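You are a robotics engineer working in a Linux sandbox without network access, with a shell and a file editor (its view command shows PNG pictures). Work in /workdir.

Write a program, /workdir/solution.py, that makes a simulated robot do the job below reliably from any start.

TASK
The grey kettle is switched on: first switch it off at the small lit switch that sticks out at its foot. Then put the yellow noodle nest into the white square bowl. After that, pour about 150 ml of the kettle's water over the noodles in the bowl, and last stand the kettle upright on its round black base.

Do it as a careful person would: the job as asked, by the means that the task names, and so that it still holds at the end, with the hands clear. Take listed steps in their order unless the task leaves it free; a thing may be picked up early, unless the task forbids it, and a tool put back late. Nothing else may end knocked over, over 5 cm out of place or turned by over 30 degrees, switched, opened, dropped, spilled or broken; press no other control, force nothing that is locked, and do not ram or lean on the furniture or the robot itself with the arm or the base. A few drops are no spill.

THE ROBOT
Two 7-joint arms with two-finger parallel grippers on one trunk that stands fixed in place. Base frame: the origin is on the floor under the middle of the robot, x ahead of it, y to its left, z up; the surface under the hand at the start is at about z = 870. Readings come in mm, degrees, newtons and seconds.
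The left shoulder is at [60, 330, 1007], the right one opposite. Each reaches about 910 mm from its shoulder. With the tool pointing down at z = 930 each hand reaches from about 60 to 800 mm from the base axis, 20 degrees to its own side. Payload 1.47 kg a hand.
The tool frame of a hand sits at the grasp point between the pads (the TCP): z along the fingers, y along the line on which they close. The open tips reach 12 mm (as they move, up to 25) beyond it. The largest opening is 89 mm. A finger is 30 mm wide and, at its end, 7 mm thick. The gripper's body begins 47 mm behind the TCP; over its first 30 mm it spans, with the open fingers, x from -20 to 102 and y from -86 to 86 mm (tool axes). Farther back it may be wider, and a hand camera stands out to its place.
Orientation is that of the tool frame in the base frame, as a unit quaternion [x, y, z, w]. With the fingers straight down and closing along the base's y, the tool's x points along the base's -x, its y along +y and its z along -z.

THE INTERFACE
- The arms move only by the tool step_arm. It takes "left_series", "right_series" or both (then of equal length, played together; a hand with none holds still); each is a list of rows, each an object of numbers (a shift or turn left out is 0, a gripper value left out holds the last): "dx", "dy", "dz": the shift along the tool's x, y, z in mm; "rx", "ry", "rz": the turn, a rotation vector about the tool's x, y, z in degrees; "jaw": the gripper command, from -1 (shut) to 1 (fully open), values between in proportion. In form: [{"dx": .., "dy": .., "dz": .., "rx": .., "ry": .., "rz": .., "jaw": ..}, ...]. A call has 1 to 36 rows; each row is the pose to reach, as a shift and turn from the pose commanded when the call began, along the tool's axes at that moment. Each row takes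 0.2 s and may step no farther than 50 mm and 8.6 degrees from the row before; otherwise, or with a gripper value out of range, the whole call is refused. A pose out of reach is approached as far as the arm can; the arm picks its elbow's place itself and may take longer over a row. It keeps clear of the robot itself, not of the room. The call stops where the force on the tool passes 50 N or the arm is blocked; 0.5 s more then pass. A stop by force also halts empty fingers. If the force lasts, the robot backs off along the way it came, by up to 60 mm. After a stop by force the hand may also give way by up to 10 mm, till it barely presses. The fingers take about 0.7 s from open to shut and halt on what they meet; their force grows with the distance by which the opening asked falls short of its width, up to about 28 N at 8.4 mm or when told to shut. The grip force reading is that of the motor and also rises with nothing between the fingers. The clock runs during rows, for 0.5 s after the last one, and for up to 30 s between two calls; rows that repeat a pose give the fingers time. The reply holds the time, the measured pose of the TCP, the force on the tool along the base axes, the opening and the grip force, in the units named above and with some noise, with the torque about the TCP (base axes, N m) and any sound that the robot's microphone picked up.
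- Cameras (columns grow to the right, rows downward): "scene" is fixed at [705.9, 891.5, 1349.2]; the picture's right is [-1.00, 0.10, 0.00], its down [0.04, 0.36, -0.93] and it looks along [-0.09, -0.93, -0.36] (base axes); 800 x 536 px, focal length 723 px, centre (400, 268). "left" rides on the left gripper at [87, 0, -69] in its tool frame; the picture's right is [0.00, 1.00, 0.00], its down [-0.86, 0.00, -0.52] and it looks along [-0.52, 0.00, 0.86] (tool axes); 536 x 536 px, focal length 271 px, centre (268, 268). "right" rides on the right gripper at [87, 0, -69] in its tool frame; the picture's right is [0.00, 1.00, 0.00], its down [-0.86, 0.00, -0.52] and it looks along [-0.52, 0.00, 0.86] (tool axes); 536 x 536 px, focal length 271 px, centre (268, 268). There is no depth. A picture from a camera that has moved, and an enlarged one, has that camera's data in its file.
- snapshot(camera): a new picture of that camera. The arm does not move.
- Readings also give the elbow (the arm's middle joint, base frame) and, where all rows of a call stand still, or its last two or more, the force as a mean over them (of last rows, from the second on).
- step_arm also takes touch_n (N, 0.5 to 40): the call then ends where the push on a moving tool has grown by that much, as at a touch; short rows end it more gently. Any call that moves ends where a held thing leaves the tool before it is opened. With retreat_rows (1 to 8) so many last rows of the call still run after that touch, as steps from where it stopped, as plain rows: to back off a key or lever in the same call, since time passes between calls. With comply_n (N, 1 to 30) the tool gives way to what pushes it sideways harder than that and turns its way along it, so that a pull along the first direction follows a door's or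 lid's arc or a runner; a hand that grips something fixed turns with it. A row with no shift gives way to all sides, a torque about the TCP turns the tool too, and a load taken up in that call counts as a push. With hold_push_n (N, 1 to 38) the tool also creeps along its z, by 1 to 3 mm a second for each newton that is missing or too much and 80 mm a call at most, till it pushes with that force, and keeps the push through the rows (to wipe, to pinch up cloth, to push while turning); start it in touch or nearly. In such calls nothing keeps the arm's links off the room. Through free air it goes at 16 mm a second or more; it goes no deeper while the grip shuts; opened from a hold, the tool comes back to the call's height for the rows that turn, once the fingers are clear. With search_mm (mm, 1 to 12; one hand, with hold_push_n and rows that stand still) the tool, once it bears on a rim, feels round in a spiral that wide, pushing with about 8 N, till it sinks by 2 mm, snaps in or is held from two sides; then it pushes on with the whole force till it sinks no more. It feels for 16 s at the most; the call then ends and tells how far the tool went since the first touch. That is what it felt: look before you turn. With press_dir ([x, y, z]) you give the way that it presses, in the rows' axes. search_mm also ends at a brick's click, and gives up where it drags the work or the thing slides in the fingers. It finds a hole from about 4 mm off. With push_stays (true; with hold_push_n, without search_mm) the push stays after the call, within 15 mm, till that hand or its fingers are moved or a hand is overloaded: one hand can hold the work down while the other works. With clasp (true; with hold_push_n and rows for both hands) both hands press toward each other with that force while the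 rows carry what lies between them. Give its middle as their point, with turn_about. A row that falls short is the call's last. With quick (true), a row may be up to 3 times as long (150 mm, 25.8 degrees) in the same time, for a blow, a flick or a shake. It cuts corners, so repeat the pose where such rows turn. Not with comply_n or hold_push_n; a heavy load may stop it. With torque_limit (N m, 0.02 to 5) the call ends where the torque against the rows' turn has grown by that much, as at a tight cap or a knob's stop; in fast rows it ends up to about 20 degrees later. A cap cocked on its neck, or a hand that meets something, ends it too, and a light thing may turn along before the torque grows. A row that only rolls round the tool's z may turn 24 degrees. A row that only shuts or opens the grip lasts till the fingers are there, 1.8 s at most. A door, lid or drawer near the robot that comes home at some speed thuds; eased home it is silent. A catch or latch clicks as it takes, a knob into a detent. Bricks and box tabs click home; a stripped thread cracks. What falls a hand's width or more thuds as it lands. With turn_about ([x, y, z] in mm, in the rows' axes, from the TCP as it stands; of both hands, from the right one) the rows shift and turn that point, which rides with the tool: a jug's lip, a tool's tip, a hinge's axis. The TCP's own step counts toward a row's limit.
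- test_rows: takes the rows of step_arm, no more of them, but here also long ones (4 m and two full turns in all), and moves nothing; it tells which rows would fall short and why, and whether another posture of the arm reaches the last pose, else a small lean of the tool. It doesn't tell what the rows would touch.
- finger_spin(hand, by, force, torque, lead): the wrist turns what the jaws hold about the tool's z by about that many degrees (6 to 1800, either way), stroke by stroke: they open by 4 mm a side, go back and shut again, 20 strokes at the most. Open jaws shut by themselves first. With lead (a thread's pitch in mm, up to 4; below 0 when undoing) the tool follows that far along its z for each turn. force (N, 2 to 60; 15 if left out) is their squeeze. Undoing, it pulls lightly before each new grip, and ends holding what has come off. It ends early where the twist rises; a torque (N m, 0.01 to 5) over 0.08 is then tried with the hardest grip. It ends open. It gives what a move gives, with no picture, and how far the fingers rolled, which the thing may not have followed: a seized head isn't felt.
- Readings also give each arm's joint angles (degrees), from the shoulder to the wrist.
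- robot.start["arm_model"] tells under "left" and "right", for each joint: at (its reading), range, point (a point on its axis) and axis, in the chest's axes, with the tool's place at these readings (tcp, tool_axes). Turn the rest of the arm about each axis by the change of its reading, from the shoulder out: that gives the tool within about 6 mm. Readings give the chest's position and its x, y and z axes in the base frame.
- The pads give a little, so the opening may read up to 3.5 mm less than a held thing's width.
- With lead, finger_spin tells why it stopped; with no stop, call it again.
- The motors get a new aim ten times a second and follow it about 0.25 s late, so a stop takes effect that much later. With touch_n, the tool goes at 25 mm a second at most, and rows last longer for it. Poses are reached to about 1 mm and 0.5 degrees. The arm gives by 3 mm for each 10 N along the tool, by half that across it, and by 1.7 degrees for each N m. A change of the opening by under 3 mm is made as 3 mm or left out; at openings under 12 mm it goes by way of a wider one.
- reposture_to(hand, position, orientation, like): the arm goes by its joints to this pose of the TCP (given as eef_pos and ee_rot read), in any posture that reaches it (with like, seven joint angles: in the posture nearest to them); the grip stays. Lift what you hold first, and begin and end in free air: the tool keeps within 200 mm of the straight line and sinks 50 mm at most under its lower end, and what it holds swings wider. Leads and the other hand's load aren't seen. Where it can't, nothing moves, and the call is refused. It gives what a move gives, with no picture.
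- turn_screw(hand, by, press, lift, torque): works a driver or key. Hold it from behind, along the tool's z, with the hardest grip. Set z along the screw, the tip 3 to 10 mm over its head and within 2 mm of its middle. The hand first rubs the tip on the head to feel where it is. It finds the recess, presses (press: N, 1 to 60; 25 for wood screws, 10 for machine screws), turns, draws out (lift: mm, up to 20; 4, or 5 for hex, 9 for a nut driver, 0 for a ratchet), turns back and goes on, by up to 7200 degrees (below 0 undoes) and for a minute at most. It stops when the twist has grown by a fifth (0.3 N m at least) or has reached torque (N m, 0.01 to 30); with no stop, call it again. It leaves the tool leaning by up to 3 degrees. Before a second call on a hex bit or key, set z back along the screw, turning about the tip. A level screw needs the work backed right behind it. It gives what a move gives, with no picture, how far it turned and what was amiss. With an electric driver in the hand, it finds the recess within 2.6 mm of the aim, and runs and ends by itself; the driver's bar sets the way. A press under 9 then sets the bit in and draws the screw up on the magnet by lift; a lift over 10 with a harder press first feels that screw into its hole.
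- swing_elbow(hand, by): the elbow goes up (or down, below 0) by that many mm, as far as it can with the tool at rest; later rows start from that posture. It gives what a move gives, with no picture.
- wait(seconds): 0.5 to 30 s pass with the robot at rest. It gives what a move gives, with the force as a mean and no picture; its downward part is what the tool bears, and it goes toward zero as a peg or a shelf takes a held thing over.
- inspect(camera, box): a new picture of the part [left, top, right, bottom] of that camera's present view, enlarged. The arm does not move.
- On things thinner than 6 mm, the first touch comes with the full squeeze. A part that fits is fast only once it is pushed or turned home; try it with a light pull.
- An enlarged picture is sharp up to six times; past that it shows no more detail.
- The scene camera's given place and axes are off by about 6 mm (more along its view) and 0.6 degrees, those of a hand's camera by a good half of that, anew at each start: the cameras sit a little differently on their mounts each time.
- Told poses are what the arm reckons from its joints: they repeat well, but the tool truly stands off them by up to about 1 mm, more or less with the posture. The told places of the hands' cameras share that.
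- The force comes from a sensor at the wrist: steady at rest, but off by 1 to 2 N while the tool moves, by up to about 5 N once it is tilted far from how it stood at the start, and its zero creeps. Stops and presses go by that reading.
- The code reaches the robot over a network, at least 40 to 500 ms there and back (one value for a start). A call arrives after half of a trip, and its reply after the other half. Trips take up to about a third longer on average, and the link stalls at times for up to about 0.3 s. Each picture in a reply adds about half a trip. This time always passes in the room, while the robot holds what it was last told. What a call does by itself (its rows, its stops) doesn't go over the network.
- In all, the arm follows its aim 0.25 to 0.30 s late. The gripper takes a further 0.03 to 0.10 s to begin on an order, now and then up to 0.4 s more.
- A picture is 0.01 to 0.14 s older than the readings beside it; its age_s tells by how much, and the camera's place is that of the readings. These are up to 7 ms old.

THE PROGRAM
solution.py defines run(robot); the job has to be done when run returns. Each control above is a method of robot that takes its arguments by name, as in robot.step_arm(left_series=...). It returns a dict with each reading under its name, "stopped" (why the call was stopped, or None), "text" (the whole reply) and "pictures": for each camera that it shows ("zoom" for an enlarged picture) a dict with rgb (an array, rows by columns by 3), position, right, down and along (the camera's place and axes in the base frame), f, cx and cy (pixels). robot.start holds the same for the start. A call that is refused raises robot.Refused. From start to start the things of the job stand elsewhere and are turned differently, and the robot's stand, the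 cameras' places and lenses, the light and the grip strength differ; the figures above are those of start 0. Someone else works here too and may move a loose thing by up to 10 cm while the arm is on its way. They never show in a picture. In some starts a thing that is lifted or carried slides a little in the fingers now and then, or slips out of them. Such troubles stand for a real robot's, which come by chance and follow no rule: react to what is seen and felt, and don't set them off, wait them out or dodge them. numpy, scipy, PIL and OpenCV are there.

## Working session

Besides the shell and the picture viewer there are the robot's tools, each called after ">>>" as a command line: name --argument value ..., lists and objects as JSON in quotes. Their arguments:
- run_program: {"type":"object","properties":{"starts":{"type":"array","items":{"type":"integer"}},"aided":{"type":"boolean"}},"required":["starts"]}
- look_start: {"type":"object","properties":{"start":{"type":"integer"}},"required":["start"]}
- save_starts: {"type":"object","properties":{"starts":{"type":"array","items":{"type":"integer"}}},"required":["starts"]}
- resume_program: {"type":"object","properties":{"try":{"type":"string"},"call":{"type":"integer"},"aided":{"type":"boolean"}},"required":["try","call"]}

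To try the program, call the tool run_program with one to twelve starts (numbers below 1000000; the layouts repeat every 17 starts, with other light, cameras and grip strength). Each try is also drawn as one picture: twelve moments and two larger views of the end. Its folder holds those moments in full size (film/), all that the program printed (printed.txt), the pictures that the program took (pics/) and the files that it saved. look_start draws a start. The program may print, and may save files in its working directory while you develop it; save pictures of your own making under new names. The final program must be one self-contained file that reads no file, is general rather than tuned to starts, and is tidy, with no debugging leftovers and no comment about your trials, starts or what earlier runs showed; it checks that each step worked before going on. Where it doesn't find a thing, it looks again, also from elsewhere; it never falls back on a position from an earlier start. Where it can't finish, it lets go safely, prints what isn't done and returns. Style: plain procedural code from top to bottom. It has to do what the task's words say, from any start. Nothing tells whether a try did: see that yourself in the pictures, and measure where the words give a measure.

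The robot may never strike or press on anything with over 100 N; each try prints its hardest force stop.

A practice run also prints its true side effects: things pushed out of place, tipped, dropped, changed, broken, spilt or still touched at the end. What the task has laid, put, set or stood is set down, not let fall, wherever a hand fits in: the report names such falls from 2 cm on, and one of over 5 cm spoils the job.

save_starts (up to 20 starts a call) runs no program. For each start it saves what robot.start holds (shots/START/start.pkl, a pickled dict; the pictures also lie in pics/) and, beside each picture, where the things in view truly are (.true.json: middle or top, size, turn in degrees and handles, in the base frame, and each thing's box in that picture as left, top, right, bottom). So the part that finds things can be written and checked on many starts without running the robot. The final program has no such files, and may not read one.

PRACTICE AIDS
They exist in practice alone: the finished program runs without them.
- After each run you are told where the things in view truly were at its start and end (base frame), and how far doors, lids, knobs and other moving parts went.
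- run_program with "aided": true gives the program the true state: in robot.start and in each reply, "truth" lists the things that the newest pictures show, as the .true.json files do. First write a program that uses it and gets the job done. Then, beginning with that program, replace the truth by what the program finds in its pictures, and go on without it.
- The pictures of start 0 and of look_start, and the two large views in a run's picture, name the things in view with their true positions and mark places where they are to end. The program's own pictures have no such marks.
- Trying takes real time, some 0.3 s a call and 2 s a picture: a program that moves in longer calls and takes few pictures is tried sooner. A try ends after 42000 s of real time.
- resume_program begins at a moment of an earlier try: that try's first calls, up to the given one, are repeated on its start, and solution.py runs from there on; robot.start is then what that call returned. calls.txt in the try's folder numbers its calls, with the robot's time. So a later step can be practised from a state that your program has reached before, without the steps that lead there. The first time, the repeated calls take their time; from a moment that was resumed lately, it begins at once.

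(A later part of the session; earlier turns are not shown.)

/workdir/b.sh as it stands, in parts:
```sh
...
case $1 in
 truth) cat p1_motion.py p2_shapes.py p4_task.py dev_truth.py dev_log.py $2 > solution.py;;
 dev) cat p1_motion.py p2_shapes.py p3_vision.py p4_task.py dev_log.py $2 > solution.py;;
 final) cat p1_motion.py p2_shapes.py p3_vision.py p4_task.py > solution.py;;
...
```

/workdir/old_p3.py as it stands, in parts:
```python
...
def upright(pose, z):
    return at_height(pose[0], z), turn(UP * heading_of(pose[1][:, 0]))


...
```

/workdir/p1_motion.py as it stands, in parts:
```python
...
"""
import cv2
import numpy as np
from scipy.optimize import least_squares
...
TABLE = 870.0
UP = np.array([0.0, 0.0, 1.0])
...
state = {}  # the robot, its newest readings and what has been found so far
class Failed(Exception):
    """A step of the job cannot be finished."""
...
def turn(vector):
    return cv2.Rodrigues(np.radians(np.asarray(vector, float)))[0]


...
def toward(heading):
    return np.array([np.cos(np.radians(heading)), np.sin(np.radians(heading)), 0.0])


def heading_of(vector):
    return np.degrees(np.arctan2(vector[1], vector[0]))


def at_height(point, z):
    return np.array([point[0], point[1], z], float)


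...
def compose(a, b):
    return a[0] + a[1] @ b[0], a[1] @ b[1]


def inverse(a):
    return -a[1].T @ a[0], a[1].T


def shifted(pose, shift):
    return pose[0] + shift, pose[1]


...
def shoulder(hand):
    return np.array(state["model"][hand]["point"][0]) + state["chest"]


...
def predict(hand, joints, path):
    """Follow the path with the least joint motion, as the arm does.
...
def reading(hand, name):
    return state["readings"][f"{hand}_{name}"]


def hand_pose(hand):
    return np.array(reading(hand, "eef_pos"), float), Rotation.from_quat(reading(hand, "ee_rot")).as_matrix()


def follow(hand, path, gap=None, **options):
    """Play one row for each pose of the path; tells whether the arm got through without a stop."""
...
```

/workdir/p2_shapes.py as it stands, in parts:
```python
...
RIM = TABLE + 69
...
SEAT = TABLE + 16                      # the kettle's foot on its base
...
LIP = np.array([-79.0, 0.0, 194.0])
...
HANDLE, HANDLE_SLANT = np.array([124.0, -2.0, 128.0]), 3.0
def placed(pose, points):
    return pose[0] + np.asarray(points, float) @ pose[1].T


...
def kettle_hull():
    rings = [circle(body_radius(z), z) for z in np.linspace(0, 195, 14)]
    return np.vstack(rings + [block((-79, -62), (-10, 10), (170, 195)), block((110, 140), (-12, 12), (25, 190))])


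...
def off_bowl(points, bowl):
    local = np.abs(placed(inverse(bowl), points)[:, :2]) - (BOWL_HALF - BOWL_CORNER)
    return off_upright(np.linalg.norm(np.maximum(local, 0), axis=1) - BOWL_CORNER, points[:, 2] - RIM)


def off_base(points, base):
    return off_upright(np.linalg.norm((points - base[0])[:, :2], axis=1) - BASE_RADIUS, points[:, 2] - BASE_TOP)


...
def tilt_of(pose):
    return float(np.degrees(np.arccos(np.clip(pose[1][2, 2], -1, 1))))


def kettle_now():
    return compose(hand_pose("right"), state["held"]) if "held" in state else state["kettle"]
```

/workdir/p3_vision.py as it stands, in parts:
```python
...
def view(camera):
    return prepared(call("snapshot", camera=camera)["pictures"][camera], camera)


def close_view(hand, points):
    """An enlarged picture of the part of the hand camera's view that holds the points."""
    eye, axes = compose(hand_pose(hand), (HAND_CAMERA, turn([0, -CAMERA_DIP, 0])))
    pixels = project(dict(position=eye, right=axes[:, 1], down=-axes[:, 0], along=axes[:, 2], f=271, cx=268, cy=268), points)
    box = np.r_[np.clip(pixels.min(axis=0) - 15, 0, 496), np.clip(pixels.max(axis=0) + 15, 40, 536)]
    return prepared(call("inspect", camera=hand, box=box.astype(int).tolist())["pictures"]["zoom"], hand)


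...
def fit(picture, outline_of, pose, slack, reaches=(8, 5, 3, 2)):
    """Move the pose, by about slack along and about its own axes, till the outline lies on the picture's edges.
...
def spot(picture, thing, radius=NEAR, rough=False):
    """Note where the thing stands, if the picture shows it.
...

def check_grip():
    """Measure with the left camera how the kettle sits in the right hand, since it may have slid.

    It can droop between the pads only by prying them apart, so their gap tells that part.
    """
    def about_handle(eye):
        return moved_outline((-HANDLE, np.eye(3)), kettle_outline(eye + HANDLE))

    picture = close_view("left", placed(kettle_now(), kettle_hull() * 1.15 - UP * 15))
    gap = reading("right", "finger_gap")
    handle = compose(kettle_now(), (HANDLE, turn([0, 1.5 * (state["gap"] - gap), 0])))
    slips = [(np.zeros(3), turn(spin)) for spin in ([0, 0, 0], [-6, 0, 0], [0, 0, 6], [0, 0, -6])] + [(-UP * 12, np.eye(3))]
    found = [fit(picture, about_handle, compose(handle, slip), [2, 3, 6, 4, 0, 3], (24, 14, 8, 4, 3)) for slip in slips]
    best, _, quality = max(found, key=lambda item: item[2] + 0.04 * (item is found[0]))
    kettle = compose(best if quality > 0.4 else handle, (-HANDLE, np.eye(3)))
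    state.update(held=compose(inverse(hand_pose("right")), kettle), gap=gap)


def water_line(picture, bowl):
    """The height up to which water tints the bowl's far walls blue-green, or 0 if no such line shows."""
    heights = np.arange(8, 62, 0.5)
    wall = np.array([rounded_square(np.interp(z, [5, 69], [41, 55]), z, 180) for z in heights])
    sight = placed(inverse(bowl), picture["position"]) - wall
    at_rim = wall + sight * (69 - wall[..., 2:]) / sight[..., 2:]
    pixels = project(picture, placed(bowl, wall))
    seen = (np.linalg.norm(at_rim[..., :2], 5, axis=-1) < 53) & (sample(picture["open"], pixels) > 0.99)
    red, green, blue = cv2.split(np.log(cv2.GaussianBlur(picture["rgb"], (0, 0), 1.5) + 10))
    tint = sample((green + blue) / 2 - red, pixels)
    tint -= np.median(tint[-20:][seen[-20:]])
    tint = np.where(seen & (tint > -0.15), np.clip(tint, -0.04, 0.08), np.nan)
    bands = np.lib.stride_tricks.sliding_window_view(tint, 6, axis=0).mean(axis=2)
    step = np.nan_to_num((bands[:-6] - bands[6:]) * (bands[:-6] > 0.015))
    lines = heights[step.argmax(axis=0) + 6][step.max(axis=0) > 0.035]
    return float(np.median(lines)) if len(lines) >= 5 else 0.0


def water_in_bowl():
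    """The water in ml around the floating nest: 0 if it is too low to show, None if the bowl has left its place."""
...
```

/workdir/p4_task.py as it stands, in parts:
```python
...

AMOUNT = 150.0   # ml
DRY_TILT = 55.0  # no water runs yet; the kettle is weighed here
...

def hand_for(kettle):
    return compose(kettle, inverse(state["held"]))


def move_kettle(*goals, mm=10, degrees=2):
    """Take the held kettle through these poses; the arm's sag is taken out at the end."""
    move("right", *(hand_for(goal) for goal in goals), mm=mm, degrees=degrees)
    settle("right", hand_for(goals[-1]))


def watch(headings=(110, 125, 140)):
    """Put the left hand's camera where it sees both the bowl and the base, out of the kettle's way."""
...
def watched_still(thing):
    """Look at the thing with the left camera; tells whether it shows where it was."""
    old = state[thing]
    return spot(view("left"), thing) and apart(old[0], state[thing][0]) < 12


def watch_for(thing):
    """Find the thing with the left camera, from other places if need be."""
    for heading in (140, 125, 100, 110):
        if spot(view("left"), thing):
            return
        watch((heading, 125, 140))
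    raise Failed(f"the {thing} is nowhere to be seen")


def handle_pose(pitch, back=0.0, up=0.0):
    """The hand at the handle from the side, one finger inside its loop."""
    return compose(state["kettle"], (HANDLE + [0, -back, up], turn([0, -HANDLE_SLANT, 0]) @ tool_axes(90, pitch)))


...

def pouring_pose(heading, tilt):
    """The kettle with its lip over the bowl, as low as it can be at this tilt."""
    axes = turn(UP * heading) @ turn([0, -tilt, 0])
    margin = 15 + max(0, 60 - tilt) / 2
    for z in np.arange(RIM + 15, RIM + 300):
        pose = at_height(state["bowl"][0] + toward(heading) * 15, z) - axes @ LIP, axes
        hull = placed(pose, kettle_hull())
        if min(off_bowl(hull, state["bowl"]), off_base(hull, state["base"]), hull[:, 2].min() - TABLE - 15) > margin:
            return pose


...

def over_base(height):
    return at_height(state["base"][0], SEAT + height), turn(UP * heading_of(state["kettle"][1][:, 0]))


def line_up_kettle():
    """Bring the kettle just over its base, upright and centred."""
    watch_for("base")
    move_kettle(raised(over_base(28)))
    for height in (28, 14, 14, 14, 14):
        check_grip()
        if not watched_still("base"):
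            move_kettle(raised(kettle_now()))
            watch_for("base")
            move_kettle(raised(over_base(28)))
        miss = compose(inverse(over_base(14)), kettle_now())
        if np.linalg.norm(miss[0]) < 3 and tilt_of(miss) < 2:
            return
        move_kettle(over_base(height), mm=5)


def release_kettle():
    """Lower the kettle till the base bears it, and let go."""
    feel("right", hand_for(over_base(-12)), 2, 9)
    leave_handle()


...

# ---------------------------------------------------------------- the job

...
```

```bash
cd /workdir && cat > w28.py <<'EOF'
import glob,re,numpy as np,os
from scipy.optimize import least_squares
np.set_printoptions(precision=1,suppress=True,linewidth=200)
D={}
for d in sorted(glob.glob('runs/024_start*')):
    rows=[]
    for l in open(d+'/dev.txt'):
        if l.startswith('WATER'):
            w=l.split(); rows.append((w[1],float(w[3]),float(w[5]),float(w[6]),float(w[8]) if w[8]!='None' else -1,float(w[10]),float(w[-1])))
    if rows and '72' not in d: D[d[-2:]]=rows
def sim(rows,on,k,p,mpd,delay=0.3):
    # tilt history
    ts,th=[rows[0][1]-5],[rows[0][2]]
    for a,b in zip(rows,rows[1:]):
        if b[0]=='step': ts+=[b[1]-0.85,b[1]-0.25]; th+=[a[2],b[2]]
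        elif b[0]=='ramp': ts+=[b[1]-2.25,b[1]-0.25]; th+=[a[2],b[2]]
        elif b[0]=='back': ts+=[b[1]-2.25,b[1]-1.65,b[1]-0.25]; th+=[a[2],75,b[2]]
    T=np.arange(rows[0][1],rows[-1][1]+.1,.05); TH=np.interp(T,ts,th); V=[0]
    for x in TH[:-1]: V.append(V[-1]+.05*k*50*(max(0,mpd*(x-on)-V[-1])/50)**p)
    return np.interp([r[1]-delay for r in rows],T,V)
def res(x,p):
    out=[]
    for on,(s,rows) in zip(x[2:],D.items()):
        V=sim(rows,on,x[0],p,22,x[1])
        for v,r in zip(V,rows):
            if r[0] in('hold','back','calm') and r[5]>891: out.append(v-(150+7.2*(r[5]-903)))
    return np.array(out)
if __name__=='__main__':
  for p in (1,1.5):
    f=least_squares(res,[.4,.3]+[74]*len(D),args=(p,),loss='soft_l1',f_scale=8,diff_step=1e-3)
    print(p,f.x.round(2).tolist(),res(f.x,p).std())
    for on,(s,rows) in zip(f.x[2:],D.items()):
        V=sim(rows,on,f.x[0],p,22,f.x[1]); print(s,' '.join(f"{v:.0f}/{r[4]:.0f}/{150+7.2*(r[5]-903):.0f}" for v,r in zip(V,rows) if v>0 or r[4]>0))
EOF
python3 w28.py
```

```text
1 [0.45, 0.18, 75.33, 74.26, 74.41, 74.68, 74.52, 74.73, 74.31, 74.32, 74.63, 74.68] 4.425786291788722
51 5/165/49 42/41/71 85/111/78 103/70/100 109/93/114 109/89/107 109/114/114
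52 31/68/56 93/86/100 121/105/121 134/121/128 140/129/136 140/123/143 140/146/143
54 0/0/49 12/0/49 48/34/49 87/48/85 108/86/100 119/107/121 119/107/121 119/107/121
57 8/0/49 51/42/56 96/45/100 117/89/121 125/146/114 125/143/121 125/132/128
58 28/0/78 75/82/71 104/104/107 119/125/121 127/146/121 127/143/128 127/143/128
62 8/0/143 39/34/64 80/47/85 102/79/100 112/125/107 112/125/114 112/118/114
64 28/0/64 84/57/85 111/61/114 124/129/121 129/129/128 129/118/128 129/136/128
65 0/0/49 13/0/49 50/46/49 89/39/100 111/75/107 120/143/114 120/134/121 120/136/121
67 25/0/49 73/70/49 99/93/92 110/118/107 116/100/121 116/104/114 116/121/121
76 10/0/92 44/0/92 80/71/71 97/0/100 106/0/107 106/0/107 106/111/107
1.5 [0.34, 0.36, 74.81, 73.79, 73.92, 74.15, 74.05, 74.25, 73.83, 73.82, 74.14, 74.16] 4.281237383710725
51 2/165/49 36/41/71 83/111/78 101/70/100 109/93/114 109/89/107 109/114/114
52 24/68/56 95/86/100 121/105/121 133/121/128 140/129/136 140/123/143 140/146/143
54 8/0/49 43/34/49 87/48/85 108/86/100 119/107/121 119/107/121 119/107/121
57 4/0/49 45/42/56 96/45/100 116/89/121 126/146/114 126/143/121 126/132/128
58 21/0/78 77/82/71 104/104/107 118/125/121 127/146/121 127/143/128 127/143/128
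62 5/0/143 33/34/64 80/47/85 101/79/100 113/125/107 113/125/114 113/118/114
64 21/0/64 85/57/85 110/61/114 123/129/121 129/129/128 129/118/128 129/136/128
65 0/0/49 9/0/49 44/46/49 89/39/100 110/75/107 120/143/114 120/134/121 120/136/121
67 19/0/49 74/70/49 98/93/92 109/118/107 116/100/121 116/104/114 116/121/121
76 6/0/92 40/0/92 79/71/71 96/0/100 106/0/107 106/0/107 106/111/107
```

```bash
cd /workdir && for s in 18 22 27 33; do echo "== $s"; grep -n "tilt_on\|weigh<\|pour" runs/022_start$s/dev.txt | grep " r p=" | tail -32 | sed -e 's/^[0-9]*: *[0-9]* *//' -e 's/\[[0-9]*\] //' -e 's/ r p=\[[^]]*\]//' -e 's/ gap.*//' | cut -c1-90; done | head -110; cat w4.py
```

```text
== 18
149.4 weigh<pour<run F=[ -0.3  -0.2 -12.8] T=[17 10  7]
150.5 follow<pour<run F=[ -0.3  -0.1 -12.8] T=[18  9  5]
152.1 weigh<pour<run F=[ -0.4  -0.2 -12.7] T=[20 11  8]
153.1 follow<pour<run F=[ -0.5  -0.3 -12.4] T=[22 11  6]
154.7 weigh<pour<run F=[ -0.2  -0.  -12.7] T=[22 15  2]
155.9 follow<pour<run F=[ -0.4  -0.2 -12.8] T=[23 11  6]
157.5 weigh<pour<run F=[ -0.3  -0.2 -12.7] T=[24 13  3]
158.7 follow<pour<run F=[ -0.5  -0.2 -12.5] T=[27 14  7]
160.3 weigh<pour<run F=[ -0.4  -0.1 -12.7] T=[27 14  5]
161.5 follow<pour<run F=[ -0.1  -0.3 -12.8] T=[28 11  5]
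163.1 weigh<pour<run F=[ -0.2  -0.3 -12.7] T=[31 16  5]
164.3 follow<pour<run F=[  0.   -0.3 -12.7] T=[31 11  6]
165.9 weigh<pour<run F=[ -0.1  -0.2 -12.8] T=[30 11  3]
167.1 follow<pour<run F=[  0.   -0.3 -11.8] T=[31  7  7]
168.6 weigh<pour<run F=[ -0.3  -0.1 -12.7] T=[32 11  7]
169.8 follow<pour<run F=[  0.2  -0.2 -12.5] T=[35 11  4]
171.4 weigh<pour<run F=[ -0.2  -0.2 -12.5] T=[37 15  6]
172.6 follow<pour<run F=[ -0.4   0.  -12.6] T=[37 15  3]
174.2 weigh<pour<run F=[ -0.4  -0.2 -12.5] T=[41 18 13]
175.4 follow<pour<run F=[  0.1  -0.2 -12.5] T=[40 14  3]
176.9 weigh<pour<run F=[ -0.3  -0.1 -12.4] T=[39 15  2]
178.9 follow<pour<run F=[ -0.2  -0.2 -12.4] T=[41 13  5]
180.5 weigh<pour<run F=[ -0.2  -0.3 -12.2] T=[41 12  7]
181.7 follow<pour<run F=[ -0.6  -0.2 -12.1] T=[41 13  7]
183.3 weigh<pour<run F=[ -0.2  -0.1 -11.8] T=[43 15  1]
184.5 follow<pour<run F=[ -0.1  -0.3 -11.7] T=[46 15  7]
186.1 weigh<pour<run F=[ -0.3  -0.3 -11.6] T=[46 15 10]
187.3 follow<pour<run F=[ -0.4  -0.3 -11.5] T=[46 15  7]
188.8 weigh<pour<run F=[ -0.3  -0.3 -11.3] T=[46 15 11]
190.0 follow<pour<run F=[ -0.3  -0.3 -11.1] T=[50 18  7]
191.6 weigh<pour<run F=[ -0.3  -0.4 -11.1] T=[50 18 11]
194.4 pour<run<run F=[ -0.3  -0.4 -11. ] T=[49 18  6]
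== 22
177.3 weigh<pour<run F=[  0.1  -0.1 -12.9] T=[19  8 -1]
178.6 follow<pour<run F=[  0.1  -0.1 -12.7] T=[19  3  2]
180.2 weigh<pour<run F=[  0.1  -0.1 -12.8] T=[20  9 -1]
181.4 follow<pour<run F=[  0.1  -0.1 -12.8] T=[23  6  0]
183.0 weigh<pour<run F=[  0.   -0.1 -12.8] T=[23  5  4]
184.2 follow<pour<run F=[  0.   -0.2 -12.7] T=[26 11  0]
185.8 weigh<pour<run F=[  0.   -0.  -12.9] T=[26  9 -1]
187.0 follow<pour<run F=[  0.2   0.1 -13. ] T=[28  8 -2]
188.6 weigh<pour<run F=[  0.2  -0.1 -12.9] T=[28  7  1]
189.9 follow<pour<run F=[  0.1   0.  -13. ] T=[27  3 -1]
191.6 weigh<pour<run F=[  0.2  -0.1 -12.9] T=[29  6  2]
192.8 follow<pour<run F=[  0.1  -0.1 -12.7] T=[34  8  1]
194.4 weigh<pour<run F=[ -0.1  -0.1 -12.6] T=[34  9  2]
195.6 follow<pour<run F=[  0.   -0.3 -12.8] T=[34  8  3]
197.2 weigh<pour<run F=[  0.1  -0.3 -12.8] T=[34  9 -2]
198.5 follow<pour<run F=[  0.1  -0.3 -12.7] T=[38  9  1]
200.1 weigh<pour<run F=[  0.2  -0.3 -12.7] T=[38  7  1]
201.3 follow<pour<run F=[  0.3  -0.3 -12.8] T=[38  7  0]
202.9 weigh<pour<run F=[  0.1  -0.1 -12.5] T=[36  9 -5]
204.9 follow<pour<run F=[  0.4  -0.3 -12.2] T=[43 12 -2]
206.6 weigh<pour<run F=[  0.3  -0.2 -12.3] T=[40  8 -1]
207.8 follow<pour<run F=[  0.3  -0.2 -12.2] T=[44 11  0]
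209.4 weigh<pour<run F=[  0.3  -0.2 -12. ] T=[42  8  2]
210.6 follow<pour<run F=[  0.1   0.1 -11.9] T=[47  9  1]
212.2 weigh<pour<run F=[  0.1  -0.1 -11.9] T=[43  9 -2]
213.5 follow<pour<run F=[  0.2   0.  -11.8] T=[46 11 -4]
215.1 weigh<pour<run F=[  0.3  -0.  -11.7] T=[45  9 -3]
216.2 follow<pour<run F=[  0.4  -0.1 -11.7] T=[46  7 -3]
217.9 weigh<pour<run F=[  0.3  -0.1 -11.5] T=[48 10  1]
219.2 follow<pour<run F=[  0.3  -0.1 -11.5] T=[47  5 -1]
220.8 weigh<pour<run F=[  0.4  -0.1 -11.3] T=[48  7 -3]
223.6 pour<run<run F=[  0.3  -0.2 -11.2] T=[48  7  0]
== 27
232.2 weigh<pour<run F=[ -0.2   0.6 -13.2] T=[14 -2 -5]
233.4 follow<pour<run F=[  0.    0.5 -13.2] T=[16 -1 -7]
235.2 weigh<pour<run F=[  0.1   0.5 -13.2] T=[ 15   0 -10]
236.3 follow<pour<run F=[ -0.2   0.4 -13.4] T=[16 -5 -4]
237.9 weigh<pour<run F=[ -0.2   0.4 -13.3] T=[18 -4 -2]
239.1 follow<pour<run F=[  0.1   0.2 -13.3] T=[21 -1 -5]
240.8 weigh<pour<run F=[ -0.1   0.2 -13.2] T=[22 -3  0]
241.9 follow<pour<run F=[ -0.3   0.5 -12.9] T=[26  3 -4]
243.8 weigh<pour<run F=[ -0.2   0.5 -12.9] T=[26  1 -4]
245.0 follow<pour<run F=[  0.1   0.4 -13.2] T=[26 -1 -7]
246.7 weigh<pour<run F=[  0.1   0.6 -13.1] T=[27  2 -8]
247.8 follow<pour<run F=[  0.3   0.7 -13.4] T=[ 28  -4 -10]
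249.6 weigh<pour<run F=[  0.1   0.6 -13. ] T=[30  1 -9]
250.7 follow<pour<run F=[ -0.4   0.6 -13. ] T=[32  1 -5]
252.4 weigh<pour<run F=[ -0.3   0.7 -13. ] T=[32  1 -6]
253.8 follow<pour<run F=[  0.    0.6 -13. ] T=[35 -1 -4]
255.5 weigh<pour<run F=[ -0.2   0.4 -12.9] T=[36  5 -4]
256.9 follow<pour<run F=[  0.1   0.3 -12.7] T=[39  4 -5]
258.6 weigh<pour<run F=[  0.1   0.3 -12.7] T=[38  3 -4]
260.0 follow<pour<run F=[ -0.1   0.4 -12.6] T=[40  3 -5]
261.7 weigh<pour<run F=[ -0.1   0.4 -12.5] T=[39  4 -5]
263.9 follow<pour<run F=[ -0.2   0.6 -12.4] T=[41  3 -6]
265.6 weigh<pour<run F=[ -0.2   0.6 -12.3] T=[41  4 -7]
267.0 follow<pour<run F=[  0.1   0.4 -12.6] T=[42 -3 -1]
268.7 weigh<pour<run F=[ -0.3   0.4 -12.5] T=[40  0 -2]
270.1 follow<pour<run F=[ -0.3   0.4 -12.1] T=[42  0 -2]
271.8 weigh<pour<run F=[ -0.3   0.4 -12.1] T=[44  1  0]
273.3 follow<pour<run F=[  0.    0.6 -11.9] T=[45 -1 -5]
274.9 weigh<pour<run F=[ -0.1   0.6 -11.8] T=[44  1 -6]
276.4 follow<pour<run F=[ -0.1   0.5 -11.8] T=[48  1 -6]
278.1 weigh<pour<run F=[ -0.1   0.4 -11.7] T=[46  0 -4]
281.1 pour<run<run F=[ -0.1   0.4 -11.4] T=[47  2 -4]
== 33
190.0 weigh<pour<run F=[  1.5  -1.7 -10.2] T=[38 48  7]
191.2 follow<pour<run F=[  1.6  -1.5 -10.1] T=[43 52  8]
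192.7 weigh<pour<run F=[  1.4  -1.4 -10.2] T=[42 50  7]
194.6 follow<pour<run F=[ 1.4 -1.6 -9.9] T=[46 57  9]
196.2 weigh<pour<run F=[ 1.4 -1.7 -9.9] T=[48 57 11]
197.3 follow<pour<run F=[  1.3  -1.6 -10.1] T=[47 54  8]
198.9 weigh<pour<run F=[  1.4  -1.7 -10. ] T=[47 52 12]
200.0 follow<pour<run F=[  1.7  -1.5 -10.1] T=[52 52 10]
201.6 weigh<pour<run F=[  1.4  -1.7 -10.2] T=[49 51 13]
202.7 follow<pour<run F=[  1.6  -1.7 -10.2] T=[51 52  9]
exec(open('vt.py').read())
ims=[];lab=[]
for s in sys.argv[2:]:
    d=f'runs/{sys.argv[1]}_start{s}'
    L=run_log(d)['log']
    W=[e for e in L if 'water_in_bowl' in e['who']]
    W=[e for e in W if tilt_of(true_pose(e['T'],'kettle'))>72.5][:10]
    W+=W[-1:]*(10-len(W))
    for e in W:
        im=cv2.imread(e['file'])[::-1,::-1]; T=e['T']
        im=np.clip((im/np.percentile(im,97))**1.0*255,0,255).astype(np.uint8)
        ims.append(im); lab.append(f"{s} {tilt_of(true_pose(T,'kettle')):.1f} n{T['noodle nest']['centre'][2]:.0f}/{T['noodle nest']['tilt']:.0f}")
sheet(ims,5,380,'m',lab)
```

```bash
cd /workdir && grep -n "def pour" -A42 runs/022_start18/solution.py | sed -n '/def pour()/,$p' | head -50; for d in runs/022_start*; do echo -n "$(basename $d) "; grep "weigh<pour" $d/dev.txt | grep -o "F=\[[^]]*\]" | sed 's/.* //;s/]//;s/-//' | tr '\n' ' '; echo; done; grep -c . runs/022_start18/dev.txt; grep -i "water\|step" runs/022_start18/dev.txt | tail -22 | cut -c1-150
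```

```text
1152:def pour():
1153-    heading = bring_over_bowl()
1154-    tilts, weights = [], []
1155-    water_in_bowl()
1156-    for tilt in np.arange(DRY_TILT + 1, LAST_TILT):
1157-        follow("right", [hand_for(pouring_pose(heading, tilt))] * 2)
1158-        weights.append(weigh("right", 1) * 1000 / 9.81)
1159-        tilts.append(tilt_of(kettle_now()))
1160-        gone = water_gone(tilts, weights)
1161-        if tilt > 68:
1162-            water_in_bowl()
1163-        dlog("DEV", tilt, round(tilts[-1], 1), round(weights[-1]), round(gone))
1164-        if gone > AMOUNT - 15:
1165-            break
1166-    call("wait", seconds=2)
1167-    water_in_bowl()
1168-    move_kettle(*tilt_path(heading, DRY_TILT), degrees=3)
1169-    check_grip()
1170-    move_kettle(*tilt_path(heading, 0))
1171-    water_in_bowl()
1172-
1173-
1174-def set_kettle_down():
1175-    """Line the kettle up just over its base, lower it till the base bears it, and let go."""
1176-    axes = turn(UP * heading_of(state["kettle"][1][:, 0]))
1177-    watch_for("base")
1178-    move_kettle(raised((at_height(state["base"][0], SEAT + 28), axes)))
1179-    for height in (28, 14, 14, 14, 14):
1180-        check_grip()
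1181-        if not watched_still("base"):
1182-            move_kettle(raised(kettle_now()))
1183-            watch_for("base")
1184-            move_kettle(raised((at_height(state["base"][0], SEAT + 28), axes)))
1185-        miss = compose(inverse((at_height(state["base"][0], SEAT + 14), axes)), kettle_now())
1186-        if np.linalg.norm(miss[0]) < 3 and tilt_of(miss) < 2:
1187-            break
1188-        move_kettle((at_height(state["base"][0], SEAT + height), axes), mm=5)
1189-    feel("right", hand_for((at_height(state["base"][0], SEAT - 12), axes)), 2, 9)
1190-    leave_handle()
1191-
1192-
1193-def return_kettle():
1194-    for attempt in range(3):
022_start17  13.9 14.1 14.3  13.9 13.9 13.9 13.9 13.9 13.6 13.8 14.1 14.3 14.1 13.8 14.1 14.1 14.3 14.3 14.2 14.1 14.1 14.2 13.6 13.6 13.5 13.3 12.6 12.7 12.4 
022_start18 12.9 12.8 12.9 12.8  12.8 12.8 12.9 12.8 12.7 12.8 12.8 12.7 12.7 12.7 12.7 12.7 12.8 12.7 12.5 12.5 12.4 12.2 11.8 11.6 11.3 11.1 
022_start19 
022_start21 11.4 11.3 11.2 11.2 11.3 11.1 11.2 11.4 11.3 11.2 11.3 11.3 11.1 11.1  11.1 11.2 11.1 11.1 11.3  10.8 10.4 10.5 10.4  9.9 9.4 
022_start22  12.9 12.9 12.9  12.9 12.9 12.8 12.8 12.8 12.7  12.8 12.9 12.8 12.8 12.9 12.9 12.9 12.6 12.8 12.7 12.5 12.3  11.9 11.7 11.5 11.3 
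022_start23 12.8  13.1  12.8 13.1 12.8 12.9 12.8 12.9 12.7 12.9 12.9 12.9 12.9 12.9   12.5 12.4 12.2 11.9 11.8 11.4 
022_start24 12.6 12.8 12.9 12.7 12.9 12.4 12.8  12.5 12.7 12.7 12.9 12.7 12.8 12.8 12.7 12.6 12.8 12.6 12.5 12.8 12.8 12.3 12.5 12.2 11.8 11.8 11.7 11.2 
022_start27 13.3 13.1 13.2 13.5 13.3 13.2 13.2 13.2 13.3 13.2 12.9 13.1   12.9 12.7 12.5 12.3 12.5 12.1 11.8 11.7 
022_start31 12.5 12.7 12.6 12.5 12.5 12.4 12.4 12.6 12.6 12.4 12.6 12.6 12.4 12.6 12.6 12.5 12.6 12.5 12.4 12.4 12.6 12.4  11.8 11.5 11.5 11.2 11.1 
022_start32 12.9 12.8 13.1  13.2 12.9   13.1   12.8 12.9  12.7 13.2 12.8  12.7 12.8 12.6 12.6 12.2 11.8  11.5  
022_start33 10.6 10.6 10.2 10.4 10.5 10.3 10.4 10.3 10.1 10.3 10.3 10.3 10.1 10.2 10.2 9.9  10.2 10.1 9.9   9.6 9.5 9.2 8.9 8.6 8.3 8.2 
022_start46 12.2 12.3 12.3 12.5 12.1 12.4 12.3 12.1 12.3 12.3 12.3 12.5 12.3 12.4 12.4 12.1 12.1 12.6 12.6 12.7 12.4 12.5 12.3  11.8 11.3 11.7 11.1 10.8 
259
 68 inspect left ['close_view', 'water_in_bowl']
 97 inspect left ['close_view', 'water_in_bowl']
100 inspect left ['close_view', 'water_in_bowl']
103 inspect left ['close_view', 'water_in_bowl']
106 inspect left ['close_view', 'water_in_bowl']
109 inspect left ['close_view', 'water_in_bowl']
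112 inspect left ['close_view', 'water_in_bowl']
115 inspect left ['close_view', 'water_in_bowl']
118 inspect left ['close_view', 'water_in_bowl']
121 inspect left ['close_view', 'water_in_bowl']
124 inspect left ['close_view', 'water_in_bowl']
127 inspect left ['close_view', 'water_in_bowl']
130 inspect left ['close_view', 'water_in_bowl']
133 inspect left ['close_view', 'water_in_bowl']
136 inspect left ['close_view', 'water_in_bowl']
138 inspect left ['close_view', 'water_in_bowl']
144 inspect left ['close_view', 'water_in_bowl']
```

```bash
cd /workdir && cat > w29.py <<'EOF'
import numpy as np,sys
ON=np.arange(95,55,-.1)
def one(rng,sw=16,sv=22,sc=13,win=5,over=8,stop=9,step=3,topup=25,bias=1.0,vis=True):
    on=rng.uniform(63,83); mpd=rng.uniform(20,24); tau=rng.uniform(1.9,2.6); noise=rng.uniform(8,22); slope=rng.normal()*1.0
    net=rng.choice([.1,.2,.3,.5,.6]); pm=0.8 if rng.random()<.12 else .1; cb=rng.normal()*9
    S=dict(t=0,V=0,th=55,z=0); F=dict(t=0,w=0*ON,m=0*ON,full=[])
    def world(dt,th):
        S['V']+=max(0,mpd*(th-on)-S['V'])*(1-np.exp(-dt/tau)); S['t']+=dt; S['z']+=rng.normal()*1.8*np.sqrt(dt)
    def run(th,until):
        F['w']=F['w']+np.maximum(22*(th-ON)-F['w'],0)*(1-np.exp((F['t']-until)/2.2)); F['t']=until
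    def goto(th):
        world(net/2+.55,S['th']); run(S['th'],S['t']); S['th']=th; world(.55+net/2,th)
    n=0;wet=0
    for go in range(3):
        F['full']=[]
        while True:
            n+=1
            world(net/2+.35,S['th']); W=1300-S['V']+S['z']+slope*S['th']+rng.normal()*noise; run(S['th'],S['t']); world(.35+net/2,S['th'])
            F['full'].append(W+F['w'])
            if len(F['full'])>1: F['m']+=((F['full'][-1]-np.mean(F['full'][-win-1:-1],0))/sw)**2
            world(net/2,S['th']); V=S['V']; run(S['th'],S['t']); world(net+.15,S['th'])
            seen=0 if V<35 or rng.random()<pm else max(20,.84*V+rng.normal()*19+cb*.5)
            if V>1 and rng.random()<.05: seen=rng.uniform(30,250)
            if seen and vis: F['m']+=np.minimum(((seen*bias-F['w'])/sv)**2,6)
            k=F['m'].argmin(); w=F['w'][k]
            if w+.45*max(0,22*(S['th']-ON[k])-w)>150-stop or S['th']>94: break
            goto(min(S['th']+step,ON[k]+(150+over)/22))
        goto(55)
        seen=0 if rng.random()<pm else S['V']+cb+rng.normal()*8
        if seen and vis: F['m']+=np.minimum(((seen-F['w'])/sc)**2,9)
        k=F['m'].argmin()
        if F['w'][k]>150-topup: break
    return S['V'],go,n
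def test(**k):
    rng=np.random.default_rng(1); R=np.array([one(rng,**k) for _ in range(1500)]); V=R[:,0]
    print(k,'mean %.0f sd %.1f p1/99 %.0f %.0f min %.0f max %.0f >30: %.1f%% topups %.2f n %.1f'%(V.mean(),V.std(),*np.percentile(V,[1,99]),V.min(),V.max(),100*np.mean(abs(V-150)>30),R[:,1].mean(),R[:,2].mean()))
test(); test(vis=False); test(bias=1.15); test(bias=1.15,over=4,stop=10); test(bias=1.15,step=2); test(bias=1.15,win=8); test(bias=1.15,sv=16); test(bias=1.15,sv=30); test(bias=1.15,topup=15); test(bias=1.15,over=0,stop=12,topup=18);test(over=0,stop=14,topup=18)
EOF
python3 w29.py
```

```text
{} mean 156 sd 16.5 p1/99 115 192 min 61 max 216 >30: 8.4% topups 0.01 n 10.5
{'vis': False} mean 149 sd 21.2 p1/99 97 200 min 77 max 221 >30: 15.1% topups 0.00 n 10.2
{'bias': 1.15} mean 151 sd 16.9 p1/99 113 191 min 63 max 229 >30: 7.1% topups 0.01 n 10.3
{'bias': 1.15, 'over': 4, 'stop': 10} mean 149 sd 15.3 p1/99 114 186 min 96 max 211 >30: 4.5% topups 0.01 n 10.4
{'bias': 1.15, 'step': 2} mean 150 sd 14.0 p1/99 116 181 min 94 max 219 >30: 3.2% topups 0.01 n 14.1
{'bias': 1.15, 'win': 8} mean 150 sd 18.0 p1/99 108 195 min 87 max 218 >30: 9.9% topups 0.01 n 10.4
{'bias': 1.15, 'sv': 16} mean 152 sd 16.4 p1/99 111 188 min 84 max 211 >30: 6.4% topups 0.01 n 10.4
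{'bias': 1.15, 'sv': 30} mean 150 sd 17.0 p1/99 110 190 min 69 max 216 >30: 7.7% topups 0.01 n 10.4
{'bias': 1.15, 'topup': 15} mean 152 sd 15.4 p1/99 114 188 min 61 max 214 >30: 5.3% topups 0.06 n 10.9
{'bias': 1.15, 'over': 0, 'stop': 12, 'topup': 18} mean 146 sd 14.5 p1/99 113 183 min 60 max 201 >30: 4.7% topups 0.05 n 11.0
{'over': 0, 'stop': 14, 'topup': 18} mean 151 sd 15.6 p1/99 112 188 min 75 max 218 >30: 5.9% topups 0.06 n 11.0
```

```bash
cd /workdir && cat > w29.py <<'EOF'
import numpy as np,sys
ON=np.arange(95,55,-.1)
def one(rng,sw=15,sv=22,sc=13,q=3,sl=1,over=4,stop=10,step=3,topup=20,bias=1.15,vis=True,calmw=1,wt=.7,slope=.8,aim=150):
    on=rng.uniform(63,83); mpd=rng.uniform(20.5,23.5); tau=rng.uniform(1.9,2.6); noise=rng.uniform(6,18)/np.sqrt(wt); slope=rng.normal()*slope
    net=rng.choice([.1,.2,.3,.5,.6]); pm=0.8 if rng.random()<.12 else .1; cb=rng.normal()*8
    S=dict(t=0,V=0,th=55,z=0); F=dict(t=0,w=0*ON,m=0*ON,full=[],ts=[],th=[])
    def world(dt,th):
        S['V']+=max(0,mpd*(th-on)-S['V'])*(1-np.exp(-dt/tau)); S['t']+=dt; S['z']+=rng.normal()*1.5*np.sqrt(dt)
    def run(th,until):
        F['w']=F['w']+np.maximum(22*(th-ON)-F['w'],0)*(1-np.exp((F['t']-until)/2.2)); F['t']=until
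    def goto(th):
        world(net/2+.55,S['th']); run(S['th'],S['t']); S['th']=th; world(.55+net/2,th)
    def weigh():
        world(net/2+wt/2,S['th']); W=1300-S['V']+S['z']+slope*S['th']+rng.normal()*noise; run(S['th'],S['t']); world(wt/2+net/2,S['th'])
        F['full'].append(W+F['w']); F['ts'].append(S['t']); F['th'].append(S['th'])
    def best():
        t,th,X=np.array(F['ts']),np.array(F['th']),np.array(F['full'])-F['full'][0][0]
        C=sw**2*np.eye(len(t))+q*np.minimum.outer(t,t)+sl**2*np.outer(th,th)+1e6
        return (F['m']+np.sum(X*np.linalg.solve(C,X),0)).argmin()
    n=0
    for go in range(3):
        while True:
            n+=1; weigh()
            world(net/2,S['th']); V=S['V']; run(S['th'],S['t']); world(net+.15,S['th'])
            seen=0 if V<35 or rng.random()<pm else max(20,.84*V+rng.normal()*19+cb*.5)
            if V>1 and rng.random()<.05: seen=rng.uniform(30,250)
            if seen and vis: F['m']+=np.minimum(((seen*bias-F['w'])/sv)**2,6)
            k=best(); w=F['w'][k]
            if w+.45*max(0,22*(S['th']-ON[k])-w)>aim-stop or S['th']>94: break
            goto(min(S['th']+step,ON[k]+(aim+over)/22))
        goto(55)
        for _ in range(calmw): weigh()
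        seen=0 if rng.random()<pm else S['V']+cb+rng.normal()*8
        if seen and vis: F['m']+=np.minimum(((seen-F['w'])/sc)**2,9)
        k=best()
        if F['w'][k]>150-topup: break
    return S['V'],go,n
def test(**k):
    rng=np.random.default_rng(1); R=np.array([one(rng,**k) for _ in range(1500)]); V=R[:,0]
    print(k,'mean %.0f sd %.1f p1/99 %.0f %.0f min %.0f max %.0f >30: %.1f%% topups %.2f n %.1f'%(V.mean(),V.std(),*np.percentile(V,[1,99]),V.min(),V.max(),100*np.mean(abs(V-150)>30),R[:,1].mean(),R[:,2].mean()))
test(); test(vis=False); test(step=2.5); test(step=2); test(wt=1); test(wt=1,step=2.5); test(wt=1,step=2.5,topup=15,over=0,stop=12); test(wt=1,step=2.5,calmw=0); test(wt=1,step=2.5,bias=1,over=0); test(wt=1,step=2.5,stop=5,over=0,topup=15)
EOF
python3 w29.py
```

```text
{} mean 150 sd 13.5 p1/99 120 185 min 104 max 220 >30: 2.9% topups 0.05 n 10.9
{'vis': False} mean 150 sd 16.9 p1/99 113 193 min 83 max 214 >30: 6.9% topups 0.08 n 11.1
{'step': 2.5} mean 150 sd 12.8 p1/99 121 181 min 101 max 198 >30: 2.1% topups 0.03 n 12.3
{'step': 2} mean 148 sd 12.1 p1/99 120 178 min 109 max 199 >30: 1.8% topups 0.03 n 14.6
{'wt': 1} mean 150 sd 13.1 p1/99 121 181 min 105 max 196 >30: 2.3% topups 0.03 n 10.4
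{'wt': 1, 'step': 2.5} mean 150 sd 12.5 p1/99 122 181 min 104 max 200 >30: 2.0% topups 0.03 n 12.2
{'wt': 1, 'step': 2.5, 'topup': 15, 'over': 0, 'stop': 12} mean 148 sd 10.7 p1/99 123 173 min 108 max 191 >30: 0.7% topups 0.13 n 13.1
{'wt': 1, 'step': 2.5, 'calmw': 0} mean 150 sd 12.2 p1/99 122 178 min 104 max 189 >30: 1.4% topups 0.02 n 12.0
{'wt': 1, 'step': 2.5, 'bias': 1, 'over': 0} mean 155 sd 12.1 p1/99 125 184 min 83 max 194 >30: 2.3% topups 0.02 n 12.4
{'wt': 1, 'step': 2.5, 'stop': 5, 'over': 0, 'topup': 15} mean 152 sd 11.3 p1/99 126 179 min 113 max 225 >30: 1.2% topups 0.02 n 12.6
```

```bash
cd /workdir && for d in runs/02[24]_start*; do echo -n "$(basename $d) "; grep "slip=" $d/dev.txt | grep "pour\|tilt_on" | sed 's/.*slip=//' | python3 -c "
import sys,re,numpy as np,cv2
np.set_printoptions(precision=0,suppress=True)
L=[]
for l in sys.stdin:
    v=np.array(re.findall(r'-?\d+\.?\d*',l)[:6],float); L.append(np.r_[v[:3]+cv2.Rodrigues(np.radians(v[3:]))[0]@[-79,0,194]-[-79,0,194],v[4]*10])
if L:
    L=np.array(L); d=np.diff(L[:,:3],axis=0); k=np.linalg.norm(d,axis=1).argmax(); print(len(L),'first',L[0],'last',L[-1],'biggest step',k,d[k])
else: print()"; done
```

```text
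022_start17 63 first [ 7. -3.  5. 36.] last [ 8. -5.  8. 43.] biggest step 33 [-1.  1. -1.]
022_start18 55 first [-3. -0.  6.  1.] last [-2. -0.  9.  6.] biggest step 37 [-0.  2. -0.]
022_start19 
022_start21 57 first [ 0. -0.  3.  1.] last [ 1. -2.  2.  9.] biggest step 23 [ 0. -1. -4.]
022_start22 59 first [ 1. -3.  6. 17.] last [ 2. -4.  8. 22.] biggest step 36 [-0. -2. -0.]
022_start23 49 first [ -4.  -4.  -5. -27.] last [ -3.  -5.  -2. -20.] biggest step 13 [-0.  2. -0.]
022_start24 59 first [ 1. -8.  0. 23.] last [ 1. -7.  3. 31.] biggest step 19 [ 0. -2.  0.]
022_start27 45 first [ -8.   3. -14. -49.] last [ -8.   3. -12. -44.] biggest step 15 [ 1. -1.  1.]
022_start31 57 first [-2.  2.  8.  8.] last [-2.  1. 11. 16.] biggest step 45 [-0. -1.  1.]
022_start32 55 first [-2. -4. -8. -7.] last [-1. -4. -6. -1.] biggest step 7 [ 1. -1.  0.]
022_start33 59 first [-2. -2. 18. 13.] last [-2. -2. 20. 16.] biggest step 31 [ 1. -1.  1.]
022_start46 59 first [ 4. -2.  1. 18.] last [ 4. -3. -2. 23.] biggest step 37 [-0.  1. -6.]
024_start51 8 first [ 3. -3.  3. 14.] last [ 3. -1.  2. 16.] biggest step 0 [-1.  1. -1.]
024_start52 6 first [ 1. -3.  1.  6.] last [ 2. -3.  2.  9.] biggest step 4 [ 1. -1. -1.]
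024_start54 8 first [ 3. -2.  4.  6.] last [ 4.  5.  3. 10.] biggest step 6 [ 1.  7. -2.]
024_start57 8 first [ 1. -2.  1.  7.] last [ 1. -1.  0.  9.] biggest step 6 [ 1.  1. -1.]
024_start58 6 first [-1. -3. -5.  4.] last [-0. -3. -4.  6.] biggest step 0 [ 1. -0.  2.]
024_start60 
024_start62 8 first [-0. -2.  4.  3.] last [ 0. -1.  5.  9.] biggest step 6 [ 1.  1. -0.]
024_start64 6 first [-0. -1.  3.  7.] last [ 1. -2.  3. 11.] biggest step 1 [ 0. -2.  1.]
024_start65 8 first [ 1. -5. -1.  5.] last [ 2. -4. -1.  6.] biggest step 6 [ 1. -1. -1.]
024_start67 6 first [-1. -1. -6.  6.] last [ 0.  9. -9.  7.] biggest step 4 [ 1. 10. -4.]
024_start72 6 first [ 13.  70. -25. -12.] last [ 10.  54. -19.  -1.] biggest step 0 [ -4. -16.   7.]
024_start76 8 first [-1. -1. -5.  7.] last [ 0. -0. -4. 10.] biggest step 2 [ 1. -0.  1.]
```

```bash
cd /workdir && python3 - <<'EOF'
import re
s=open('p3_vision.py').read()
a=s.index('def check_grip():'); b=s.index('def water_line(')
s=s[:a]+'''def measure_grip():
    """Note how the kettle sits in the right hand, since it may have slid; tells whether the left camera shows it.

    It can droop between the pads only by prying them apart, so their gap tells that part.
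    """
    picture = close_view("left", placed(kettle_now(), kettle_hull() * 1.15 - UP * 15))
    gap = reading("right", "finger_gap")
    handle = compose(kettle_now(), (HANDLE, turn([0, 1.5 * (state["gap"] - gap), 0])))
    slips = [(-UP * 2 * drop, turn([roll, 0, spin])) for drop, roll, spin in
             sorted(itertools.product((0, 6), range(-18, 13, 6), range(-18, 19, 6)), key=np.linalg.norm)]
    best, best_quality = handle, 0.45
    for number, slip in enumerate(slips):
        pose, _, quality = fit(picture, held_outline, compose(handle, slip), [2, 3, 6, 4, 1, 3], (24, 14, 8, 4, 3))
        if quality > best_quality + 0.02:
            best, best_quality = pose, quality
        if number > 4 and best_quality > 0.6:
            break
    state.update(held=compose(inverse(hand_pose("right")), compose(best, (-HANDLE, np.eye(3)))), gap=gap)
    return best is not handle


'''+s[b:]
open('p3_vision.py','w').write(s)

s=open('p1_motion.py').read()
s=s.replace('import cv2\n','import itertools\n\nimport cv2\n',1)
open('p1_motion.py','w').write(s)

s=open('p4_task.py').read()
a=s.index('AMOUNT = 150.0'); b=s.index('def hand_for(')
s=s[:a]+s[b:]
a=s.index('def watch_for(thing):'); b=s.index('def handle_pose(')
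s=s[:a]+'''def watch_till(is_seen, thing):
    """Try is_seen() with the left camera, from other places if need be."""
    for heading in (140, 125, 100, 110):
        if is_seen():
            return
        watch((heading, 125, 140))
    raise Failed(f"the {thing} is nowhere to be seen")


def watch_for(thing):
    watch_till(lambda: spot(view("left"), thing), thing)


def check_grip():
    watch_till(measure_grip, "kettle")


'''+s[b:]
a=s.index('def pouring_pose('); b=s.index('def line_up_kettle(')
s=s[:a]+'''def over_base(height):
    return at_height(state["base"][0], SEAT + height), turn(UP * heading_of(state["kettle"][1][:, 0]))


def raised(kettle):
    """The kettle higher than the bowl's rim, and a little nearer to the arm so that it reaches."""
    rise = max(0, RIM + 20 - kettle[0][2])
    return shifted(kettle, UP * rise - toward(heading_of(kettle[0] - shoulder("right"))) * rise * 0.4)


def right_kettle():
    """Raise the kettle clear of the bowl, wherever that is now, and turn it upright."""
    now = kettle_now()
    if tilt_of(now) < 20:
        return
    heading, lip = heading_of(now[1][:, 1]) - 90, placed(now, LIP)
    path = []
    for tilt in np.linspace(tilt_of(now), 0, 7):
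        axes = turn(UP * heading) @ turn([0, -tilt, 0])
        lowest = (kettle_hull() @ axes.T)[:, 2].min()
        path.append((at_height(lip - axes @ LIP, RIM + 35 - lowest), axes))
    move_kettle(*path)


'''+s[b:]
a=s.index('# ---------------------------------------------------------------- the job')
s=s[:a]+'''# ---------------------------------------------------------------- pouring
# How full the kettle is, and so at which tilt it begins to pour, is not known. The flow is reckoned for every guess
# at that tilt, and the guess counts that best explains both the kettle's weight and the water seen in the bowl.

AMOUNT = 150.0                    # ml
DRY_TILT, LAST_TILT = 55.0, 95.0  # the water begins to run between these
ONSETS = np.arange(LAST_TILT, DRY_TILT, -0.1)
ML_PER_DEGREE, LAG = 22.0, 2.2    # what a degree more lets out of a kettle of this size, and over how many seconds


def pouring_pose(heading, tilt):
    """The kettle with its lip over the bowl, as low as it can be at this tilt."""
    axes = turn(UP * heading) @ turn([0, -tilt, 0])
    margin = 15 + max(0, 60 - tilt) / 2
    for z in itertools.count(RIM + 15):
        pose = at_height(state["bowl"][0] + toward(heading) * 15, z) - axes @ LIP, axes
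        hull = placed(pose, kettle_hull())
        if min(off_bowl(hull, state["bowl"]), off_base(hull, state["base"]), hull[:, 2].min() - TABLE - 15) > margin:
            return pose


def plan_pour():
    """A heading of the handle at which the arm can do the whole tilt."""
    for offset in (0, -10, 10, -20, 20, -30):
        heading = heading_of(state["bowl"][0] - shoulder("right")) - 110 + offset
        path = [hand_for(pouring_pose(heading, tilt)) for tilt in range(0, 91, 15)]
        if predict("right", reading("right", "joint angles"), [hand_for(raised(kettle_now()))] + path) is not None:
            return heading
    raise Failed("the arm cannot tilt the kettle over the bowl")


def tilt_path(heading, end, degrees):
    begin = tilt_of(kettle_now())
    return [pouring_pose(heading, tilt) for tilt in np.linspace(begin, end, int(abs(end - begin) / degrees) + 2)[1:]]


def bring_over_bowl(heading):
    """Tilt the kettle over the bowl, short of pouring; tells whether the bowl stayed in its place."""
    move_kettle(raised(kettle_now()), pouring_pose(heading, 0))
    for _ in range(3):
        check_grip()
        if not watched_still("bowl"):
            return False
        if np.linalg.norm(placed(kettle_now(), LIP) - placed(pouring_pose(heading, DRY_TILT), LIP)) < 12:
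            break
        move_kettle(*tilt_path(heading, DRY_TILT, 5))
    return True


def above_lip(flow):
    return np.maximum(ML_PER_DEGREE * (flow["tilt"] - ONSETS) - flow["water"], 0)


def let_run(flow, seconds):
    """Reckon the flow on to so many seconds after the newest readings, and take up the kettle's new tilt."""
    until = state["readings"]["time_s"] + seconds
    flow["water"] = flow["water"] + above_lip(flow) * (1 - np.exp((flow["time"] - until) / LAG))
    flow.update(time=until, tilt=tilt_of(kettle_now()))


def tip(flow, heading, tilt):
    path = tilt_path(heading, tilt, np.clip(abs(tilt - flow["tilt"]) / 2.5, 1, 2.5))
    if not follow("right", [hand_for(pose) for pose in path]):
        raise Failed("the arm was stopped while it poured")
    let_run(flow, -0.55)


def weight_misfit(weighings):
    """How far kettle and poured water together are from a steady weight, given the sensor's noise, creep and lean."""
    times, tilts, totals = (np.array(column) for column in zip(*weighings))
    scatter = 15 ** 2 * np.eye(len(times)) + 3 * np.minimum.outer(times, times) + np.outer(tilts, tilts) + 1e8
    return np.sum(totals * np.linalg.solve(scatter, totals), axis=0)


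def measure_flow(flow):
    """Weigh the kettle and look into the bowl; gives the number of the best guess, or None if the bowl has left."""
    grams = weigh("right", 1) * 1000 / 9.81
    let_run(flow, -0.5)
    flow["weighings"].append((flow["time"], flow["tilt"], grams + flow["water"]))
    let_run(flow, 0.3)
    seen = water_in_bowl()
    if seen is None:
        return None
    if seen > 0:
        scale, spread = (1, 13) if is_tipped_back(flow) else (1.15, 22)  # ruffled water shows too low
        flow["misfit"] += np.minimum(((seen * scale - flow["water"]) / spread) ** 2, 6)
    return (flow["misfit"] + weight_misfit(flow["weighings"])).argmin()


def is_tipped_back(flow):
    return flow["tilt"] < DRY_TILT + 1.5


def pour_enough(flow, heading):
    """Tilt step by step, and back once enough is out; tells whether the bowl stayed in its place till then."""
    while len(flow["weighings"]) < 45 and flow["reached"] < LAST_TILT:
        guess = measure_flow(flow)
        if guess is None:
            tip(flow, heading, DRY_TILT)
            return False
        if is_tipped_back(flow) and flow["water"][guess] > AMOUNT - 18:
            return True
        if flow["water"][guess] + 0.45 * above_lip(flow)[guess] > AMOUNT - 9:
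            tip(flow, heading, DRY_TILT)
        else:
            flow["reached"] = min(flow["reached"] + 2.7, ONSETS[guess] + (AMOUNT + 3) / ML_PER_DEGREE)
            tip(flow, heading, flow["reached"])
    tip(flow, heading, DRY_TILT)
    raise Failed("the kettle gives too little water")


def pour():
    flow = dict(water=np.zeros_like(ONSETS), misfit=np.zeros_like(ONSETS), weighings=[], time=0, tilt=0, reached=DRY_TILT)
    for _ in range(5):
        watch_for("bowl")
        heading = plan_pour()
        if bring_over_bowl(heading) and pour_enough(flow, heading):
            check_grip()
            move_kettle(*tilt_path(heading, 0, 5))
            return
        right_kettle()
        move_kettle(raised(over_base(28)))
        watch_for("bowl")
        watch()
    raise Failed("the bowl does not stay in its place")


'''+s[a:]
open('p4_task.py','w').write(s)
EOF
cat b.sh x_dry.py; cat summ2.py
```

```text
#!/bin/sh
# b.sh truth|dev|final
cd /workdir
case $1 in
 truth) cat p1_motion.py p2_shapes.py p4_task.py dev_truth.py dev_log.py $2 > solution.py;;
 dev) cat p1_motion.py p2_shapes.py p3_vision.py p4_task.py dev_log.py $2 > solution.py;;
 final) cat p1_motion.py p2_shapes.py p3_vision.py p4_task.py > solution.py;;
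esac
python3 -c "import solution"


def tilt_on(heading, tilt):
    dlog("WATER", water_in_bowl())
    return tilt
import sys,glob,re
for d in sorted(glob.glob(f'runs/{sys.argv[1]}_start*'),key=lambda d:int(d.split('start')[1])):
    try: L=open(d+'/dev.txt').read().split('\n')
    except FileNotFoundError: print(d,'no log'); continue
    T=[l for l in L if re.match(r'\s*\d+\s+[\d.]+ \[',l)]
    odd=[l for l in L if re.search('REFUSED|blocked|out of reach|passed its limit|left the tool|leaves',l)]
    flip=[l.split()[1] for l in T if 'click' in l]
    nest=[l for l in T if 'feel<grip_nest' in l]
    lift=[l for l in T if 'weigh<take_kettle' in l]
    print(d[5:],'t',T[-1].split()[1],'calls',T[-1].split()[0],'click',flip,'nest',[re.search(r' ([lr]) p=',l)[1] for l in nest],'lift',[(re.search(r'p=\[(.*?)\]',l)[1].split()[2],re.search(r'F=\[(.*?)\]',l)[1].split()[2],re.search(r'q=(\S+)',l)[1]) for l in lift],open(d+'/printed.txt').read().strip().replace('\n',' | ')[-200:])
    for l in odd[:4]: print('      ',re.sub(r' (T|F)=\[.*?\]| q=\S+| slip=\S*.*?\]\[.*?\]','',l)[:230])
```

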